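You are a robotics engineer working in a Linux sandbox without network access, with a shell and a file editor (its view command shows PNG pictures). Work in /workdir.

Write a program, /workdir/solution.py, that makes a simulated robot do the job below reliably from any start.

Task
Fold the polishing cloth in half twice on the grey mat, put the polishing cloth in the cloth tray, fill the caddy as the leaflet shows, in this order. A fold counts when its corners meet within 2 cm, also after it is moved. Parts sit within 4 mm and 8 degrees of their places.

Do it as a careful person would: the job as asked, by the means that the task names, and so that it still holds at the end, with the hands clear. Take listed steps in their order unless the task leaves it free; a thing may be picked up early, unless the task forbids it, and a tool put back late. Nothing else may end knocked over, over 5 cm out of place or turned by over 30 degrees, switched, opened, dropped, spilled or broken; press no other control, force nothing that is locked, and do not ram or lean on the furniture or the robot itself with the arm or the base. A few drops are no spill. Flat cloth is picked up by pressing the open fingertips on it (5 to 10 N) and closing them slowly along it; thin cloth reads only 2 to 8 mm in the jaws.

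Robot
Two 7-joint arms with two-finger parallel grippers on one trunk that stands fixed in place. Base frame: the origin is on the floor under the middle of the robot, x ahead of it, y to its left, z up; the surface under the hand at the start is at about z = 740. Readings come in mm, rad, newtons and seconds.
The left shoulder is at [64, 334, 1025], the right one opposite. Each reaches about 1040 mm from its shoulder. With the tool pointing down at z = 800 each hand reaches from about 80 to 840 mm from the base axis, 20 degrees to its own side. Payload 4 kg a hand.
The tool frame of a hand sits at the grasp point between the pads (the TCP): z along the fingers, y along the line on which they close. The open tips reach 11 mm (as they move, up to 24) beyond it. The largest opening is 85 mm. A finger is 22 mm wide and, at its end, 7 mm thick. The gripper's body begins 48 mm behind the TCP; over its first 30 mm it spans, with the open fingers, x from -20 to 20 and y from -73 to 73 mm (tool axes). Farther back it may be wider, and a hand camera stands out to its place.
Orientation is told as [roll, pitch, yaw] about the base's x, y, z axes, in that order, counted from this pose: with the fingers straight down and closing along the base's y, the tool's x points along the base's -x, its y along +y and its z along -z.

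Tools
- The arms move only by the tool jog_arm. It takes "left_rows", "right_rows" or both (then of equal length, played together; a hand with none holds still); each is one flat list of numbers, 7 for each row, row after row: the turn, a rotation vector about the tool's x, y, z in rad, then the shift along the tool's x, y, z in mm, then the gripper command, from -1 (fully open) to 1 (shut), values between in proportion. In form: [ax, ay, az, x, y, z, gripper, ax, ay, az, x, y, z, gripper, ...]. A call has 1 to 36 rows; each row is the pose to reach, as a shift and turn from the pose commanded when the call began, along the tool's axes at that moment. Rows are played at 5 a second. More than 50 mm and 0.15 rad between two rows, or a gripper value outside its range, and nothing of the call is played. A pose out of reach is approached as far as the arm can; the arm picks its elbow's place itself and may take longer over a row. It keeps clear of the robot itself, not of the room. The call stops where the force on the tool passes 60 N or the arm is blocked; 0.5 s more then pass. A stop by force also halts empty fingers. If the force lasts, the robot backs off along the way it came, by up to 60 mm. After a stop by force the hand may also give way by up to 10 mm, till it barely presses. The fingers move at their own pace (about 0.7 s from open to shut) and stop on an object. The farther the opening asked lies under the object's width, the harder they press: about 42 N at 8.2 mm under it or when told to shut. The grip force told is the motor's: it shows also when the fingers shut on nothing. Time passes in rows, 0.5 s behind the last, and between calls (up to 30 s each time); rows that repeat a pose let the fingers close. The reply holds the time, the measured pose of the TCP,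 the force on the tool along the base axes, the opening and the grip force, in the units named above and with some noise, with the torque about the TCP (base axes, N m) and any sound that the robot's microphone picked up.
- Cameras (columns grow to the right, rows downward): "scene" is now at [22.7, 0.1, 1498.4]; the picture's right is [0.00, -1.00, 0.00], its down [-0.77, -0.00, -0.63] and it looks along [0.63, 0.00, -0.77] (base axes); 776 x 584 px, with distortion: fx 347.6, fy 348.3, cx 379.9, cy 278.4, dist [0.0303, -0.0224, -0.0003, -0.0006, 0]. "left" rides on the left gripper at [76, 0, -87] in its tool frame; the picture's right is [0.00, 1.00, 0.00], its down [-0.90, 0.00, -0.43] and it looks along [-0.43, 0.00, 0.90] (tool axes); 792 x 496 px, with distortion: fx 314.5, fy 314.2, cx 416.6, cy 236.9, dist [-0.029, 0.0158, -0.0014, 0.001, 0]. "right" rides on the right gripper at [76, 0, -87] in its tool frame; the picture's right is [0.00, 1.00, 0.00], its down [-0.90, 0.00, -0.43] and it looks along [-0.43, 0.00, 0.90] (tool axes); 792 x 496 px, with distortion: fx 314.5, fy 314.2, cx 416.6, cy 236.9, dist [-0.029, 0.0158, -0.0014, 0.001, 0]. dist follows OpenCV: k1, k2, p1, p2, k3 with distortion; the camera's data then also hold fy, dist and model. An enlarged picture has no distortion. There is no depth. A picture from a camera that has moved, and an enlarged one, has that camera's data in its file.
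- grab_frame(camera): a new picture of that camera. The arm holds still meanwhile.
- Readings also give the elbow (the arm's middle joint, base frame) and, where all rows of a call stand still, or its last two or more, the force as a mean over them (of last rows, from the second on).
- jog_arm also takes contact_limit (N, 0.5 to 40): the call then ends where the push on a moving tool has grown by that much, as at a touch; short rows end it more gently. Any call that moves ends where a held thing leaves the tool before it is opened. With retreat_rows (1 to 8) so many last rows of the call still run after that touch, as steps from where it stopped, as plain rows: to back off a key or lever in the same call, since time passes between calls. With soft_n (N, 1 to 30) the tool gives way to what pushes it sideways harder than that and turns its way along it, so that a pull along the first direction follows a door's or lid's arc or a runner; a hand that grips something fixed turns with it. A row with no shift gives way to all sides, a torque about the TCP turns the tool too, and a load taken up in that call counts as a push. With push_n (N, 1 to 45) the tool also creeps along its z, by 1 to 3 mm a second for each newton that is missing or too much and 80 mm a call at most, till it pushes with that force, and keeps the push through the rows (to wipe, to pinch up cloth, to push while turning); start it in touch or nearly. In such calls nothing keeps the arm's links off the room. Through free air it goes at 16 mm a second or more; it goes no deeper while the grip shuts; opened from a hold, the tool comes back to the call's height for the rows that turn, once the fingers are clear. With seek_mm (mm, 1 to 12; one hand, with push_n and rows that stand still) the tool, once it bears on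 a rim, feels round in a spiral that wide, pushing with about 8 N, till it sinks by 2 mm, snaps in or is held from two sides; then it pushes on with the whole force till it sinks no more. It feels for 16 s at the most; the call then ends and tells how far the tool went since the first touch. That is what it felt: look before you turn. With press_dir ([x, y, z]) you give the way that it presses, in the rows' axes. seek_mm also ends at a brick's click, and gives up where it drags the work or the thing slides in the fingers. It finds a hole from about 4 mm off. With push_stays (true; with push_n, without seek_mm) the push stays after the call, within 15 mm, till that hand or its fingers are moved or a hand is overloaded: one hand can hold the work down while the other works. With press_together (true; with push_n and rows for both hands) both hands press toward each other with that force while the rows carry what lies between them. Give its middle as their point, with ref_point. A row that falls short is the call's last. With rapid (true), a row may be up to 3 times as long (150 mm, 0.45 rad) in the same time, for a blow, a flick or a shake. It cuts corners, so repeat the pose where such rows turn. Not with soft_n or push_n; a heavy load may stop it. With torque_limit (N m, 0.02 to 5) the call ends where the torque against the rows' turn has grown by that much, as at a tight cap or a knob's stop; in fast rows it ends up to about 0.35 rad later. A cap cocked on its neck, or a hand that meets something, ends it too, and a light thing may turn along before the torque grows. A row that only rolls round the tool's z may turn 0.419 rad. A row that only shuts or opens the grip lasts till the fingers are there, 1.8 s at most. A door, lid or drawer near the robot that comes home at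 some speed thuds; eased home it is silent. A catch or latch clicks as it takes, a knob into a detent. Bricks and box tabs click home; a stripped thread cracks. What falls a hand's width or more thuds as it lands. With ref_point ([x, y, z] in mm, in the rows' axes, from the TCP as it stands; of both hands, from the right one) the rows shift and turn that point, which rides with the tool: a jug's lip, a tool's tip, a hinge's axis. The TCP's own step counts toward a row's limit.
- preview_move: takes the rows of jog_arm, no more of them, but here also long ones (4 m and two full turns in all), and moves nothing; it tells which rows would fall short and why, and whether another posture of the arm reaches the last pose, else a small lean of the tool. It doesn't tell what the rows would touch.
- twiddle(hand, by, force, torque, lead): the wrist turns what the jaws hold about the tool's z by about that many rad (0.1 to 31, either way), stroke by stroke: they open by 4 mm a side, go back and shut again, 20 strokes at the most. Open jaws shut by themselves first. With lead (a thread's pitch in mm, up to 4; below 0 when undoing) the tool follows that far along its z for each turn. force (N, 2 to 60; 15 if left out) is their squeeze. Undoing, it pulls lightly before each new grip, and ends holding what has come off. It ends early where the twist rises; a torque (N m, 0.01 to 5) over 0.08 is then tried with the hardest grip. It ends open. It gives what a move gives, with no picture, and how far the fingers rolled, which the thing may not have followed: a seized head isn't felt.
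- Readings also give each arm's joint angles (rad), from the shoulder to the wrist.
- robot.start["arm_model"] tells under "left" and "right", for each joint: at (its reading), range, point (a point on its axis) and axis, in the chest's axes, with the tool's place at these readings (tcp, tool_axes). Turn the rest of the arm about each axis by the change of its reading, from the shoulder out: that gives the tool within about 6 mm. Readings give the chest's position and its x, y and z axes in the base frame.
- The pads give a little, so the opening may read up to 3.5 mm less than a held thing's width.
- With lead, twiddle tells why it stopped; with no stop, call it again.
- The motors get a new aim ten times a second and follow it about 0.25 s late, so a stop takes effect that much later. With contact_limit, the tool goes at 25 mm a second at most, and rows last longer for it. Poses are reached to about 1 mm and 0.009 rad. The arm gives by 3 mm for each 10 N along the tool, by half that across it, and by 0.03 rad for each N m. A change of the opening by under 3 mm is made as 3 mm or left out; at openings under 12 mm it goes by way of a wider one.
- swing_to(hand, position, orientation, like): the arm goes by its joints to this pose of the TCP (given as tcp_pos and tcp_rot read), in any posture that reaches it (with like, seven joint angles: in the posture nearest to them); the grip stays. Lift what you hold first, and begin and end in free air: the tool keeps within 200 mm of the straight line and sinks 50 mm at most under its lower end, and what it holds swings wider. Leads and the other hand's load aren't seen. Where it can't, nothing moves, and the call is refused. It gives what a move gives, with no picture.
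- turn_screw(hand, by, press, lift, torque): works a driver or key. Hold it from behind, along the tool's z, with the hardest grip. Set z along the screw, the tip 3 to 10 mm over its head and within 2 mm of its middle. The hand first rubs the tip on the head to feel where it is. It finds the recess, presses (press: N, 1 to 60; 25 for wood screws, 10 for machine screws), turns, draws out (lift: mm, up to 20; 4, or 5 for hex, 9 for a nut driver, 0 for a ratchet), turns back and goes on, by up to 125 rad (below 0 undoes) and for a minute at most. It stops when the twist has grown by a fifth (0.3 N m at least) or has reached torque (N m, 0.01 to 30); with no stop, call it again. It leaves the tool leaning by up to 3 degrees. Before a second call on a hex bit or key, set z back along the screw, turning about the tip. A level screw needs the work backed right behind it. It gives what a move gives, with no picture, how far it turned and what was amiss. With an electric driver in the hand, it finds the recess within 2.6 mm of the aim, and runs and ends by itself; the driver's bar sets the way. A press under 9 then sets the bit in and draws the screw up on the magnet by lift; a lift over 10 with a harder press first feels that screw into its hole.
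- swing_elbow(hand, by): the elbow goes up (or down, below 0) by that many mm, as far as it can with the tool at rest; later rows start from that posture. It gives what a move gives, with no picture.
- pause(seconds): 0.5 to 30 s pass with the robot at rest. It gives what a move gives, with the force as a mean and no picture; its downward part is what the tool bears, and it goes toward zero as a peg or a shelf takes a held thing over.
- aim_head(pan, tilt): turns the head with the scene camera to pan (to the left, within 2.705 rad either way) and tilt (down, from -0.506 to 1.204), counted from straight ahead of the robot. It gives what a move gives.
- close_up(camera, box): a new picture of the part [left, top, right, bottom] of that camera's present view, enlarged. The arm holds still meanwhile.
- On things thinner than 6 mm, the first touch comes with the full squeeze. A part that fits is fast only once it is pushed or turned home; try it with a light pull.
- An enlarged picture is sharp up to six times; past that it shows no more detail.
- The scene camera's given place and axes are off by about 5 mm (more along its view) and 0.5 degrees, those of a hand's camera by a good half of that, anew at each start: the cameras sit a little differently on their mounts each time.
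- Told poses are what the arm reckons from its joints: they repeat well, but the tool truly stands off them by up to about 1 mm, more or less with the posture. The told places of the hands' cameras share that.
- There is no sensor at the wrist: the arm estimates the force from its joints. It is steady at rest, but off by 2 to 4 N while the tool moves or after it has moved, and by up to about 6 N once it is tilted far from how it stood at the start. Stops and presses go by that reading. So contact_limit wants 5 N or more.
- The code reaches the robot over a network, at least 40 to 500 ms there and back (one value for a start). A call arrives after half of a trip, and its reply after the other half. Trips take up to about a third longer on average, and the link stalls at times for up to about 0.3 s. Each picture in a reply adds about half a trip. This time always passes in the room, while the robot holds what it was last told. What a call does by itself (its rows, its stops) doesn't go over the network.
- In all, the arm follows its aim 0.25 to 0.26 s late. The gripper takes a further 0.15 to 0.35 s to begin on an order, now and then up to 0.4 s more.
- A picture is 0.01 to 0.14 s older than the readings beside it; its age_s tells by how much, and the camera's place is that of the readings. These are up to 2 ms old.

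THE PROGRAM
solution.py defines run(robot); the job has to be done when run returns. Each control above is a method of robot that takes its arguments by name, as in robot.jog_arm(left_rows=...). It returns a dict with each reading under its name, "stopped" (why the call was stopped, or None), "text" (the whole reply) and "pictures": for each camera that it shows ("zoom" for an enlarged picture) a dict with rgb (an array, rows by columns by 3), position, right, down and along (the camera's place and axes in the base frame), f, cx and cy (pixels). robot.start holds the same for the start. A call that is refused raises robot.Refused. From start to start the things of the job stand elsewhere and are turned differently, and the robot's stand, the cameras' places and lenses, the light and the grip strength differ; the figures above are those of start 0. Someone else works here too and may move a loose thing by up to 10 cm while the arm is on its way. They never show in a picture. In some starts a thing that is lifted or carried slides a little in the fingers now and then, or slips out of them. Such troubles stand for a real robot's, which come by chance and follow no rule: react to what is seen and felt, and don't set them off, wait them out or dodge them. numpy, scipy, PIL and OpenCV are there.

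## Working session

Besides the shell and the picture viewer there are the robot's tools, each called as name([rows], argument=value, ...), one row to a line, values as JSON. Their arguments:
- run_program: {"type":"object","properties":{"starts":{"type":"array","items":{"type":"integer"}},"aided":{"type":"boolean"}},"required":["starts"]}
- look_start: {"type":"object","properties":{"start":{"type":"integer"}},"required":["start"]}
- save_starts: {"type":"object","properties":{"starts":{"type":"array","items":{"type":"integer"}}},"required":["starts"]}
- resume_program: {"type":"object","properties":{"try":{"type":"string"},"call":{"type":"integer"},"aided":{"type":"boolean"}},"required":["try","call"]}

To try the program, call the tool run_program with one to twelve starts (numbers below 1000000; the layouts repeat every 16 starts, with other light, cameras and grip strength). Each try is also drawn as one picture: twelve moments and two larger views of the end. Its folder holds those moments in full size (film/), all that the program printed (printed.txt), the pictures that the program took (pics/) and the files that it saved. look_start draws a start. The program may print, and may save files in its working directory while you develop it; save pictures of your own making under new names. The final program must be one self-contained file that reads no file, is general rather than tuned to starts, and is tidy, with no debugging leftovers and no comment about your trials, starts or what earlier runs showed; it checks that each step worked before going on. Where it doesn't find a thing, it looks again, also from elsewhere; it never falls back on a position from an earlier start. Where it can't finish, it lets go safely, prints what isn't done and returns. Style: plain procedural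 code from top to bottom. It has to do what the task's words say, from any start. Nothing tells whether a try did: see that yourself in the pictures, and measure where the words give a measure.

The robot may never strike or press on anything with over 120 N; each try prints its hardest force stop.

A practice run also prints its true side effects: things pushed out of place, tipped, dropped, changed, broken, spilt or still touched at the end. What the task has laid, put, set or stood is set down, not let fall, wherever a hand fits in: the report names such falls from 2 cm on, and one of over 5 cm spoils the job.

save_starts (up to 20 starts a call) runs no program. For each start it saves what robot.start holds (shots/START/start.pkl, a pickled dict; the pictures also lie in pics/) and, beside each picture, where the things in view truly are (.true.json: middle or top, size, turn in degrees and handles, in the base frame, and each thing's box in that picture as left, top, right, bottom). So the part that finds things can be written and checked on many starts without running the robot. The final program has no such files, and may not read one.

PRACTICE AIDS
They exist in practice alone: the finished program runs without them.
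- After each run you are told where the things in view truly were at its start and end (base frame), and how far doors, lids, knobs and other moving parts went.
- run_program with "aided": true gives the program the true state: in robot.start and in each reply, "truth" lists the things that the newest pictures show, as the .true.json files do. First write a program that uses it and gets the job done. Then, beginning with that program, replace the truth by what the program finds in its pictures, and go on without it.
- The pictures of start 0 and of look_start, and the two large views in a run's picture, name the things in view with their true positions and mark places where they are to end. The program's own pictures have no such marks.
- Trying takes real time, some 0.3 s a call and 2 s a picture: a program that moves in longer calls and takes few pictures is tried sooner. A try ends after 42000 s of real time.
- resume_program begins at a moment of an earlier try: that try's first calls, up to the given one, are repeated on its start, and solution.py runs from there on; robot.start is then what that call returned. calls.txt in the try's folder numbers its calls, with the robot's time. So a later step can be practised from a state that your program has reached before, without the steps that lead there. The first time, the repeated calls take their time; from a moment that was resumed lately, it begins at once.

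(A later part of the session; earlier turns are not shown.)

```bash
cd /workdir; wc -l src/*.py; cat src/g_cloth.py
```

```text
  253 src/a_core.py
  112 src/c_camera.py
  186 src/d_things.py
  122 src/e_paths.py
  331 src/f_parts.py
  760 src/g_cloth.py
  141 src/x_run.py
   65 src/z_dev.py
 1970 total


# ---------------------------------------------------------------- room for the cloth

def spot(ahead, left, up=0.0):
    """A place counted from where the middle of the cloth's near edge is to lie."""
    return state["origin"] + vec(ahead, left, up)


def intrusion(spheres, depth, half_width):
    """How far these balls reach into a patch of the folding area."""
    ahead, left, _ = (spheres[:, :3] - state["origin"]).T
    return np.max(np.minimum(depth - ahead, left + half_width) + spheres[:, 3])


def in_the_way(name, foot, axis, half_width):
    """Whether a part lies in the folding area, or stands where the hand over it would knock it."""
    return intrusion(part_spheres(name, foot, axis), 370, 255 if axis[2] > 0.9 else half_width) > 0


def off_rim(p):
    """How far a place is outside the tray's rim; below zero inside it."""
    return np.abs(level(p - state["tray"]) @ spin(Z, state["tray turn"])).max() - TRAY[0] / 2


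def ground(p):
    """The point of the mat, or of the tray's bottom, under a place."""
    return level(p, TABLE + 4 * (off_rim(p) < 0))


def find_tray_again():
    tray = find_tray(look("scene", state["tray"], 330))
    need(tray is not None, "the tray is not to be seen")
    state["tray"], state["tray turn"] = tray


def move_away(name, room, half_width):
    """Set a part down outside the folding area, with that much room round it."""
    standing = state["parts"][name][1][2] > 0.9 or name != "lens brush"
    goals = [place for p in free_spots(name, lambda p: p[1] < spot(0, -200)[1])
             for place in ([(p, Z)] if standing else [lying(name, *p[:2], turn) for turn in (np.pi, -np.pi / 2)])]
    others = obstacles(name)
    goals = [(foot, axis) for foot, axis in goals if on_mat(foot, 15) and on_mat(foot + 125 * axis, 15)
             and not in_the_way(name, foot, axis, half_width) and distance(part_spheres(name, foot, axis), others) > room]
    _, goal = best_goal(name, goals[:12])
    need(goal, f"there is no place to put the {name}")
    shift_part(name, *goal)


def make_room(half_width):
    """Choose the folding area, to the right of the tray, and move out of it whatever is in the way."""
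    for _ in range(8):
        survey()
        find_tray_again()
        edge = state["tray"][1] - TRAY[0] / 2 * (1 + abs(np.sin(state["tray turn"])))
        state["origin"] = vec(np.clip(395, state["front"] + 55, state["front"] + 120), min(edge - 207, state["wall"] + 530), TABLE)
        name = next((name for name, place in state["parts"].items() if in_the_way(name, *place, half_width)), None)
        middle, angle = state["caddy"]
        caddy = caddy_spheres(middle, angle)
        blocks = intrusion(caddy, 150, 160) > 0
        shifts = sorted((vec(x, -y, 0) for x in range(0, 200, 10) for y in range(0, 160, 10)), key=norm)
        shifts = [shift for patch in [(200, 197)] + [(162, 172)] * bool(blocks) for shift in shifts if intrusion(caddy + [*shift, 0], *patch) < 0]
        if intrusion(caddy, 190, 185) > 0 and shift_caddy(shifts):
            continue
        if name:
            move_away(name, 15, half_width)
        elif blocks and state["parts"]:
            name = min(state["parts"], key=lambda name: distance(part_spheres(name, *state["parts"][name]), caddy))
            move_away(name, 60, half_width)
        else:
            return


def return_caddy():
    """Carry the caddy back if it had to make way for the cloth."""
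    for _ in range(3):
        if norm(state["caddy shift"]) > 35:
            survey()
            shift_caddy([-share * state["caddy shift"] for share in (1, 0.8, 0.6)])


# ---------------------------------------------------------------- seeing the cloth

def cloth_outline(centre, radius):
    """The outline of the cloth as the head sees it against the mat, with a point for each mm or so."""
    view = look("scene", centre, radius)
    cells = grid(state["front"] + np.arange(-2, 520), state["wall"] + np.arange(40, MAT[1] + 40), TABLE + 2)
    yellow = np.pad(evidence(view, "yellow")[1:-1, 1:-1], 1, constant_values=-1)
    if "lens brush" in state["parts"]:
        foot, axis = state["parts"]["lens brush"]
        handle = project(view, foot + rings([(-4, 12), (90, 12)]) @ axes_along(axis).T)
        cv2.fillConvexPoly(yellow, cv2.convexHull(handle.astype(np.int32)), -1)
    mask = cv2.morphologyEx((sample(view, yellow, cells) > 0).astype(np.uint8), cv2.MORPH_CLOSE, np.ones((3, 3)))
    contours = [c for c in cv2.findContours(mask, cv2.RETR_EXTERNAL, cv2.CHAIN_APPROX_NONE)[0] if cv2.contourArea(c) > 3000]
    need(contours, "the cloth is not to be seen")
    columns, rows = max(contours, key=cv2.contourArea)[:, 0].T
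    note('truth', true_corners() - state['origin'] if TRUTH else 0) #dbg
    return level(cells[0, 0], TABLE) + np.column_stack([rows, columns, 0 * rows])


def tip_toward(outline, way):
    """The cloth's farthest point that way, and the way into the cloth from there."""
    points = np.roll(outline, -np.argmax(outline @ way), axis=0)
    inward = unit(unit(points[35:70].mean(axis=0) - points[0]) + unit(points[-70:-35].mean(axis=0) - points[0]) - 0.3 * unit(way))
    return points[0], inward


def corner_toward(outline, way):
    """The cloth's corner that way, and how far in mm it is from a flat, square one."""
    points = np.roll(outline, -np.argmax(outline @ way), axis=0)[:, :2].astype(np.float32)
    lines = [cv2.fitLine(side, cv2.DIST_HUBER, 0, 0.01, 0.01)[:, 0] for side in (points[18:85], points[-85:-18])]
    normals = np.array([(line[1], -line[0]) for line in lines])
    meeting = np.linalg.lstsq(normals, [normal @ line[2:] for normal, line in zip(normals, lines)], rcond=None)[0]
    gaps = np.linalg.norm(points - meeting, axis=1)
    return level(points[gaps.argmin()], TABLE), gaps.min() + 25 * abs(normals[0] @ normals[1])


def near_edge(outline):
    """The cloth's near corners by hand, the ways along that edge (leftward) and off it, and the worst flaw in mm."""
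    found = {hand: corner_toward(outline, SIDE[hand] * Y - X) for hand in HANDS}
    corners = {hand: found[hand][0] for hand in HANDS}
    along = unit(corners["left"] - corners["right"])
    flaws = [flaw for _, flaw in found.values()] + [abs(norm(corners["left"] - corners["right"]) - CLOTH) / 2]
    note('edge', *[c - state['origin'] for c in corners.values()], np.array(flaws)) #dbg
    return corners, along, np.cross(along, Z), max(flaws)


def edge_scores(shade, on_cloth, faint):
    """For each cell, how well a layer's edge runs from there to the last column, with no other edge in the rows beyond it."""
    along, across = np.meshgrid(np.arange(-6, 7), np.arange(-6, 7))
    steps = []
    for slope in (0, -0.4, 0.4, -0.8, 0.8):
        u, w = np.array([across - slope * along, along + slope * across]) / np.hypot(1, slope)
        kernel = u * (np.exp(-u ** 2) - 0.085 * np.exp(-u ** 2 / 6)) * np.exp(-w ** 2 / 12)
        step = cv2.filter2D(shade, -1, 2 * kernel / np.abs(kernel).sum())
        steps.append(np.maximum(step, -0.4 * step) * (1 - 0.3 * abs(slope)))
    edge = np.clip((np.max(steps, axis=0) - faint) / (2 * faint), 0, 1) * on_cloth
    beyond = np.maximum.accumulate((edge * (np.argmax(steps, axis=0) < 3))[::-1])[::-1]
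    scores = edge - 0.3 - 0.8 * np.pad(beyond[6:], ((0, 6), (0, 0)))
    for column in range(scores.shape[1] - 2, -1, -1):
        scores[:, column] += np.maximum(scores[:, column + 1], ndimage.maximum_filter1d(scores[:, column + 1], 3) - 0.22)
    return scores


def corner_cells(corner, side, height):
    """Points half a mm apart round a near corner; rows and columns both run into the cloth."""
    inside = np.arange(-40, 68, 0.5)
    return corner + grid(inside, -side * inside, height)


def is_cloth(view, cells):
    return sample(view, ((np.abs(view["hue"] - 48) < 20) & (view["saturation"] > 0.17)).astype(np.float32), cells) > 0.5


def top_corner(views, corner, side, layers):
    """Where the two edges of the top layer meet, as a steep and a flat view agree on it.

    A curled corner looks blunt; its tip lies midway between the two shoulders.
    """
    cells, rises = corner_cells(corner, side, 3 * layers - 1), np.arange(-4, 6 * layers - 3)
    scores = np.zeros(cells.shape[:2]) - np.abs(rises - 2)[:, None, None]
    for view, faint, weight in zip(views, (0.015, 0.025), (0.6, 1)):
        cloth, pixels = is_cloth(view, cells), project(view, cells)
        need(cloth.mean() > 0.1, "the cloth's corner is not to be seen")
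        shade = sample(view, np.log(cv2.GaussianBlur(view["rgb"][..., :2].mean(axis=2, dtype=np.float32), (0, 0), 0.7) + 6), cells)
        shade = np.where(cloth, shade, np.minimum(shade, np.median(shade[cloth]) - 0.5))
        shown = ndimage.maximum_filter(cloth, 3) & np.all((pixels > 2) & (pixels + 3 < view["rgb"].shape[1::-1]), axis=-1)
        wedge = np.where(shown, edge_scores(shade, shown, faint) + edge_scores(shade.T, shown.T, faint).T, -500)
        sight = cells[108, 108] - view["place"]
        parallax = 2 * sight[:2] * (1, -side) / sight[2]
        scores += [weight * ndimage.shift(ndimage.maximum_filter(wedge, 3), rise * parallax, order=0, cval=-500) for rise in rises]
    rise, row, column = np.unravel_index(np.argmax(scores), scores.shape)
    rows, columns = np.indices(cells.shape[:2])
    nearby = np.where(np.hypot(rows - row, columns - column) < 50, scores.max(axis=0) + 0.3 * (rows + columns), -np.inf)
    shoulders = [np.argmax(nearby + bias * (rows - columns)) for bias in (0.7, -0.7)]
    return cells.reshape(-1, 3)[shoulders].mean(axis=0) + rises[rise] * Z


def lowest_corner(view, corner, side, top):
    """The corner that shows from under the top one near where it is expected; if none does, it lies hidden."""
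    cells, inward = corner_cells(corner, side, 1.5), vec(1, -side, 0)
    cloth = ndimage.binary_opening(is_cloth(view, cells), np.ones((3, 3)))
    labels = ndimage.label(cloth)[0]
    cloth = labels == np.argmax(np.bincount(labels[cloth], minlength=1))
    points = cells[cloth & (cv2.GaussianBlur(cloth.astype(np.float32), (0, 0), 5) < 0.4)]
    covered = unproject(view, project(view, top), corner[2] + 1.5)
    points = points[(np.linalg.norm(points - corner, axis=1) < 22) & (np.linalg.norm(points - covered, axis=1) > 5)]
    if len(points):
        return ground(points[np.argmin(points @ inward)] - 1.5 * inward)
    return corner + inward * np.maximum(inward * (top - corner), 0)


def stray_edges(corner):
    """How many square mm of edges run across the folded cloth whose near right corner lies there."""
    step_aside(*HANDS)
    view, cells = look("scene", corner + vec(80, 80, 0), 130), corner + grid(np.arange(-15, 180), np.arange(-15, 180), 6)
    inner = ndimage.binary_erosion(ndimage.binary_fill_holes(is_cloth(view, cells)), iterations=38)
    steps = ndimage.gaussian_gradient_magnitude(sample(view, np.log(view["value"]), cells), 1)
    note('flap', int(np.sum(steps[inner] > 0.03))); tag('flap') #dbg
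    return np.sum(steps[inner] > 0.03)


# ---------------------------------------------------------------- handling the cloth

def slant(hand, inward, forward=0.0):
    """The tool closing along x, with its camera outward and its fingers pointing inward and forward."""
    return pointed(pointed(upright(SIDE[hand] * Y), -SIDE[hand] * Y, inward), X, forward)


def closing_along(hand, way):
    """The tool straight down and closing that way, with its camera outward or away from the robot."""
    side = np.cross(Z, way)
    return upright(side * np.sign(side @ (X + 1.5 * SIDE[hand] * Y)))


def within_reach(hand, place):
    return norm(level(place - SHOULDER[hand])) < 735


def step_aside(*hands):
    """Take the hands up and out to their own sides."""
    ways = {}
    for hand in hands:
        p = state["aim"][hand][0]
        ways[hand] = [(level(p, max(p[2], 860)),), (spot(20, SIDE[hand] * 300, 190), upright(X), 30)]
    need(move(ways, step=48), "a hand was stopped on its way")


def kept_clear(p, R):
    """The waypoint that has the shut fingertips at p, with the tool set more upright if it would touch something."""
    def room(waypoint):
        own = hand_spheres(0)
        own[:, :3] = waypoint[0] + own[:, :3] @ waypoint[1].T
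        return min(distance(own[8:], obstacles()), 12)

    lean = np.cross(R[:, 2], -Z)
    return max((tips_at(p, spin(lean, share * np.arcsin(norm(lean))) @ R) for share in (0, 0.25, 0.5, 0.75, 1)), key=room)


def sweep(grips, layers, more):
    """Pin the cloth with one finger and sweep its edge against that finger with the other, which is lower by the cloth's thickness."""
    press = 2 + PRESS * (layers > 1)
    above, down, shut = {}, {}, {}
    for hand, (edge, inward, bite) in grips.items():
        spare = next((spare for spare in (10 + 2 * layers, 9) if abs(off_rim(edge - spare * inward)) > 13), 6)
        R, gap = closing_along(hand, inward), bite + spare
        stretch = level(edge + bite * inward - SHOULDER[hand])
        lean = np.clip((norm(stretch) - 705) / 250, 0.15 * (OTHER[hand] in state["pinching"] and R[0, 0] > 0.95), 0.2)
        R = pointed(R, R[:, 0], lean * np.sign(stretch @ R[:, 0]))

        def at(opening, height=0):
            tilt = more + (0.012 if layers == 1 else min(DROP * layers / (opening + 7), 0.15))
            up = height - press + 10 * lean + (opening / 2 + 7) * tilt
            return tips_at(ground(edge) + (bite - opening / 2) * inward + up * Z, pointed(R, inward, tilt), opening)
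        above[hand], down[hand] = [at(gap, 100)] * bool(norm(tips(hand) - edge) > 60) + [at(gap, 26)], at(gap)
        shut[hand] = [at(opening) for opening in np.linspace(gap, 0, 7)[1:]]
    need(move(above, step=48), "a hand was stopped on its way to the cloth")
    move(down, step=6, hold=1, contact_limit=22 + 8 * (layers > 1))
    need(all(tips(hand)[2] < ground(tips(hand))[2] + 14 for hand in grips), "a finger met something on its way to the cloth")
    note('F', *[state['now'][hand + '_wrist_force'][2] for hand in grips]) #dbg
    move(shut, hold=2)
    note('W', layers, *[width(hand) for hand in grips]) #dbg


def pinch(grips, layers=1, least=1.35, most=OPEN):
    """Take hold of the cloth; a grip is a point of its edge, the way into it and how far in to pin it.

    A hand that gets too little tries again farther in; one that gets a wad, which lets layers slip, bites less.
    """
    need(layers > 1 or all(clear_of_rim(edge, inward) for edge, inward, _ in grips.values()), "the cloth lies against the tray")
    for more, least, most in ((0, least, most), (0.015, least, most), (0.03, 0.9, OPEN)):
        sweep(grips, layers, more)
        state["pinching"].update({hand: bite for hand, (_, _, bite) in grips.items() if least <= width(hand) <= most})
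        grips = {hand: (edge, inward, bite + (6 / layers if width(hand) < least else -3))
< truncated lines 285-492 >
...whatever state it is in, and keep hold of its far corners. Returns its outline.

    Whichever way a cloth hangs, its lowest point is a corner. So each hand in turn takes the lowest point,
    till they hold the two ends of one edge. A hand that loses its grip takes a new one in the next round.
    """
    for rounds in range(10):
        try:
            if (outline := open_out(11 + max(rounds - 3, 0))) is not None:
                return outline
        except Failed as trouble:
            note('LOST', trouble, list(state['pinching'])) #dbg
            need(len(state["pinching"]) < 2, str(trouble))
    raise Failed("the cloth won't lie flat")


def edge_axes(corners):
    """The ways along the near edge (leftward) and off it."""
    along = unit(corners["left"] - corners["right"])
    return along, np.cross(along, Z)


def fold_once(outline):
    """Bring the far corners, which the hands hold, back onto the near ones, and return these.

    The lower half turns a little as the fold rolls over it, so the aim is taken again just before the end.
    """
    def ways(steps):
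        along, back = edge_axes(corners)
        middle = (corners["left"] + corners["right"]) / 2 - 2 * along
        return {hand: [(middle + (insets[hand] + ahead) * back + SIDE[hand] * (span / 2 + 5 * share) * along + up * Z,
                        Rotation.from_rotvec(turns[hand] * share).as_matrix() @ firsts[hand]) for ahead, up, share in steps] for hand in HANDS}

    corners, along, back, _ = near_edge(outline)
    tag('flat') #dbg
    span = np.clip(norm(tips("left") - tips("right")), 262, 285)
    insets = {hand: np.interp(width(hand), (1.9, 2.3), (28, 17)) for hand in HANDS}
    firsts = {hand: state["aim"][hand][1] for hand in HANDS}
    turns = {hand: turn_between(firsts[hand], pointed(closing_along(hand, back - SIDE[hand] * along), 0.1 * back - SIDE[hand] * along, 0.25))
             for hand in HANDS}
    if not succeeds(carry, ways(((217, 78, 0), (167, 105, 0.1), (117, 110, 0.3), (62, 80, 0.6), (36, 52, 0.78))), step=30, hold=1):
        need(all(tips(hand)[0] < corners[hand][0] + 120 for hand in HANDS), "the cloth slipped")
    outline = cloth_outline(spot(60, 0), 200)
    for hand in HANDS:
        moved = outline[np.argmax(outline @ (SIDE[hand] * along - back))]
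        note('moved', hand, moved - corners[hand], state['pinching'].get(hand)) #dbg
        if norm(moved - corners[hand]) < 35:
            corners[hand] = moved
    move({hand: [kept_clear(p, R) for p, R in way] for hand, way in ways(((14, 33, 0.9), (0, 10, 1))).items()}, step=20, hold=1)
    release(*HANDS)
    return corners


def finger_way(hand, places, layers, heights):
    """Waypoints for the shut fingertips, straight down, at these heights over that many layers of cloth."""
    R = upright(state["aim"][hand][1][:, 0])
    return [tips_at(ground(place) + (2 * layers + up) * Z, R) for place, up in zip(places, heights)]


def pat(places, layers):
    """Tip over what stands up at the top layer's rim and press it flat; a place is a point of the rim and the way in."""
    def way(insides, heights):
        return {hand: finger_way(hand, place + np.outer(insides, inward), layers, heights) for hand, (place, inward) in places.items()}

    need(move(way((42, 42), (60, 25)), step=48), "a hand was stopped on its way to the cloth")
    move(way((40, 12, 8, 8), (13, 11, 6, -3.5)), step=10, hold=1)
    note('F', *[state['now'][hand + '_wrist_force'][2] for hand in places]) #dbg
    move(way((8, 8), (15, 50)))


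def rub(strokes, layers, press=2.0):
    """Draw the top layer along with the shut fingertips; a stroke is a place and a shift. Short ones are left out."""
    def way(shares, heights):
        return {hand: finger_way(hand, place + np.outer(shares, shift), layers, heights) for hand, (place, shift) in strokes.items()}

    strokes = {hand: stroke for hand, stroke in strokes.items() if norm(stroke[1]) > 3.5}
    if strokes:
        note('rub', *[x for hand, (p, s) in strokes.items() for x in (hand, p - state['origin'], s)]) #dbg
        need(move(way((0, 0), (70, 30)), step=48), "a hand was stopped on its way to the cloth")
        move(way((0, 0, 0, 1), (10, -press, -press, -press)), step=8, hold=1)
        note('F', *[state['now'][hand + '_wrist_force'][2] for hand in strokes]) #dbg
        move(way((1, 1), (15, 60)), step=45)


def peek(places, layers):
    """Look aslant at near corners of the cloth; a place is a corner and its side. Returns where the top layer's and the lowest lie."""
    views, seen = {hand: [] for hand in places}, {}
    for out, up, tip in ((65, 180, 0), (125, 150, 0.12)):
        ways, centres = {}, {}
        for hand, (corner, side) in places.items():
            outward, centres[hand] = heading(2.1 * side), corner + vec(12, -8 * side, 2 * layers)
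            R = pointed(upright(outward), -outward, tip)
            ways[hand] = (centres[hand] + out * outward + up * Z - R @ state["cameras"][hand]["place"], R, OPEN)
        need(move(ways, step=48, hold=1), "a hand was stopped on its way")
        for hand in places:
            views[hand].append(look(hand, centres[hand], 58))
    for hand, (corner, side) in places.items():
        top = top_corner(views[hand], corner, side, layers)
        seen[hand] = ground(top), lowest_corner(views[hand][0], corner, side, top)
        peeked(hand, corner, side, layers, top, seen[hand][1]) #dbg
    return seen


def match_corners(corners):
    """Rub the top layer till its corners lie on the two below. Returns the lower two, and how far to the right the top layer lies."""
    along, back = edge_axes(corners)
    inward = {hand: unit(back - SIDE[hand] * along) for hand in HANDS}
    pat({hand: (corners[hand], inward[hand]) for hand in HANDS}, 2)
    for tries in range(6):
        seen = peek({hand: (corners[hand], SIDE[hand]) for hand in HANDS}, 2)
        tops, corners = ({hand: seen[hand][layer] for hand in HANDS} for layer in (0, 1))
        errors = {hand: corners[hand] + 3 * inward[hand] - 3 * along - tops[hand] for hand in HANDS}
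        note('errors', *errors.values()) #dbg
        need(max(map(norm, errors.values())) < 60, "the first fold is far out")
        left, right = (errors[hand] @ along for hand in HANDS)
        aside, stretch = (left + right) / 2, max(left - right - 8, 0) / 2
        if max(abs(aside), stretch, *(abs(error @ back) for error in errors.values())) < 4.5 + 1.5 * tries:
            return corners, aside + 3
        behind = {hand: max(errors[hand] @ back, 0) * back for hand in HANDS}
        outward = {hand: 1.2 * max(SIDE[hand] * aside + stretch, 0) * SIDE[hand] * along + min(errors[hand] @ back, 0) * back for hand in HANDS}
        rub({hand: (tops[hand] + 110 * back - 22 * SIDE[hand] * along, 1.3 * behind[hand]) for hand in HANDS}, 2)
        rub({hand: (tops[hand] + behind[hand] + 36 * inward[hand], outward[hand]) for hand in HANDS}, 2)
    raise Failed("the corners of the first fold won't meet")


def left_behind():
    """Whether the lower layer still lies on the mat where the right hand has lifted the cloth's end."""
    view = look("right", tips("right"), 95)
    cells = level(tips("right"), TABLE + 1) + grid(np.arange(-35, -5), np.arange(26, 38), 0)
    note('behind', np.mean(sample(view, evidence(view, "yellow"), cells) > 0), true_corners() - tips('right') if TRUTH else 0) #dbg
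    return np.mean(sample(view, evidence(view, "yellow"), cells) > 0) > 0.5


def fold_again(corners, beyond, bite):
    """Take the left end of the doubled cloth with both hands and turn it over onto the right end, like a page, or that far beyond.

    Returns whether the hands had both layers; if not, they have put the end back.
    """
    along, back = edge_axes(corners)
    step_aside(*HANDS)
    outline = cloth_outline(spot(80, 0), 200)

    def rim(end, ahead):
        points = outline[np.abs((outline - corners[end]) @ back - ahead) < 6]
        need(len(points), "the cloth is not where it was")
        return corners[end] + ahead * back + SIDE[end] * np.max(SIDE[end] * (points - corners[end]) @ along) * along

    depth = np.max(((outline - corners["left"]) @ back)[(corners["left"] - outline) @ along < 60], initial=0) - 7
    note('depth', depth, beyond) #dbg
    need(130 < depth < 180, "the first fold is not in half")
    pinch({"left": (rim("left", depth - 14), -along, 44)}, layers=2, least=5.2)
    carry({"left": [(tips("left") + 14 * Z, pointed(pointed(upright(back), -back, 0.2), -along, 0.9))]})
    look('scene', rim('left', 70), 90); tag('left') #dbg
    pinch({"right": (rim("left", 64), -along, bite)}, layers=2, least=3, most=8.5)
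    starts = {hand: (tips(hand), state["aim"][hand][1]) for hand in HANDS}
    ends = {"left": rim("right", depth - 22) + (46 - beyond) * along + 2 * Z,
            "right": corners["right"] + 54 * back + ((corners["left"] - tips("right")) @ along + 13 - beyond) * along}
    short = (norm(level(ends["left"] - SHOULDER["left"])) - 690) / 290
    lasts = {"left": pointed(pointed(upright(back), back, np.clip(short / 2, -0.1, 0.2)), -along, max(short + 0.1, 0.64)),
             "right": pointed(pointed(upright(back), back, np.clip(short / 2, 0, 0.15)), along, 0.36)}

    def ways(steps):
        return {hand: [(level(p, TABLE) + share * (ends[hand] - level(p, TABLE)) + up * Z,
                        Rotation.from_rotvec(turn_between(R, lasts[hand]) * share).as_matrix() @ R) for share, up in steps]
                for hand, (p, R) in starts.items()}

    carry(ways([(0.1, 38)]), step=30, hold=1)
    look('scene', tips('right'), 90); tag('lifted') #dbg
    if left_behind():
        carry(ways([(0, 14)]), step=12)
        release("right")
        step_aside("right")
        release("left")
        return False
    carry(ways(((0.3, 74), (0.5, 90), (0.7, 76), (0.88, 45), (1, 17))), step=30, hold=1)
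    look('scene', tips('right'), 100); tag('landed'); note('W', *map(width, HANDS)) #dbg
    move({hand: (state["aim"][hand][0] + 3 * Z, None, 26) for hand in HANDS}, hold=1)
    state["pinching"].clear()
    wiped = {hand: state["aim"][hand][0] - 46 * along - 6 * Z for hand in HANDS}
    move({"left": [(wiped["left"],), (wiped["left"] + vec(0, 40, 60),)], "right": [(wiped["right"],), (wiped["right"] + 60 * Z,)]}, step=15)
    smooth(corners["right"], along)
    return True


def smooth(corner, along):
    """Stroke open what lies turned back on the cloth's right edge, and press that edge flat."""
    back = np.cross(along, Z)
    for ahead in (55, 15, 100):
        if stray_edges(corner) < 100:
            break
        stroke = finger_way("right", corner + ahead * back + np.outer((100, 100, 100, 60, 0, -5), along), 4, (70, 30, 7, 5, 4, 50))
        need(move({"right": stroke[:2]}, step=48) and move({"right": stroke[2:]}, step=12), "a hand was stopped on its way to the cloth")
    else:
        need(stray_edges(corner) < 300, "a layer of the cloth flipped over")
    for ahead in (64, 14):
        pat({"right": (corner + ahead * back, along)}, 4)


def match_top_corner(hand, corner, along, goal, tolerance):
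    """Rub the uppermost of the four corners till it lies so far ahead and left of the lowest."""
    back = np.cross(along, Z)
    diagonal = unit(along + back)
    for tries in range(6):
        top, lowest = peek({hand: (corner, -1)}, 4)[hand]
        if tries == 0 and off_rim(corner) < 0:
            corner = lowest
        error = corner + goal[0] * back + goal[1] * along - top
        note('error', error) #dbg
        need(norm(error) < 60, "the second fold is far out")
        if norm(error) < tolerance + 1.5 * tries:
            return
        inward, press = max(error @ along, 0) * along + max(error @ back, 0) * back, 2 + 0.6 * tries
        rub({hand: (top + 100 * unit(inward) + 25 * diagonal, 1.2 * inward)}, 4, press)
        if error @ along < -10 and tries % 2:
            rub({hand: (top + 125 * back + 22 * along, (error @ along) * along)}, 4, press)
        else:
            rub({hand: (top + inward + 30 * diagonal, 1.1 * (error - inward))}, 4, press)
        pat({hand: (corner, diagonal)}, 4)
    raise Failed("the corners of the second fold won't meet")


def folded_outline():
    """Look at the tray and the cloth with the hands out of the way, and check that the cloth is a square of half its size."""
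    step_aside(*HANDS)
    need(move({"left": (spot(-20, 480, 200),)}), "a hand was stopped on its way")
    find_tray_again()
    outline = cloth_outline(spot(80, 130), 280)
    sides = cv2.minAreaRect(outline[:, :2].astype(np.float32))[1]
    note('square', np.array(sides), max(map(off_rim, outline)), min(map(off_rim, outline))) #dbg
    need(all(0.44 < side / CLOTH < 0.62 for side in sides), "the cloth has come unfolded")
    return outline


def draw_into_tray(outline):
    """Take the folded cloth by its last crease and draw it over the rim into the tray.

    The pinch pulls the upper layers ahead; with the fingers pointing forward, the bend round their tips makes up for that.
    """
    far, near = (corner_toward(outline, Y + side * X)[0] for side in (1, -1))
    crease = outline[np.argmin(np.linalg.norm(outline - (far + near) / 2 + 5 * X, axis=1))]
    pinch({"left": (crease, np.cross(unit(far - near), Z), 28)}, layers=3)
    left = heading(state["tray turn"] + np.pi / 2)
    R, end = closing_along("left", left), state["tray"] + 56 * left
    way = [(tips("left") + vec(10, 20, 30), 0), (end - 190 * left + 75 * Z, 0.25), (end - 60 * left + 62 * Z, 0.55), (end + 20 * Z, 0.6)]
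    carry({"left": [(p, pointed(R, left, lean)) for p, lean in way]}, step=25, hold=1)
    release("left")


def put_in_tray():
    """Move the folded cloth into the tray and see that its corners still meet there."""
    for _ in range(4):
        outline = folded_outline()
        if max(map(off_rim, outline)) < 0:
            match_top_corner("left", ground(corner_toward(outline, -X - Y)[0]), heading(state["tray turn"] + np.pi / 2), (1, 7), 8)
            need(max(map(off_rim, folded_outline())) < 0, "the cloth lies on the tray's rim")
            return
        need(min(map(off_rim, outline)) > 10, "the cloth lies on the tray's rim")
        if not succeeds(draw_into_tray, outline):
            free_hands()
    raise Failed("the cloth won't go into the tray")


def fold_cloth():
    """Spread the cloth, fold it twice and put it in the tray."""
    if not succeeds(attempt, make_room, 215, tries=3):
        attempt(make_room, 180)
    note('origin', state['origin'], state['front']) #dbg
    corners = fold_once(spread())
    for bite in (41, 44, 47):
        corners, aside = match_corners(corners)
        tag('once') #dbg
        beyond = np.clip(aside - 1, -2, 7)
        if fold_again(corners, beyond, bite):
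            break
    else:
        raise Failed("the fingers can't get hold of both layers")
    match_top_corner("right", corners["right"], edge_axes(corners)[0], (-1, -beyond), 6)
    tag('twice') #dbg
    put_in_tray()
    tag('tray') #dbg
```

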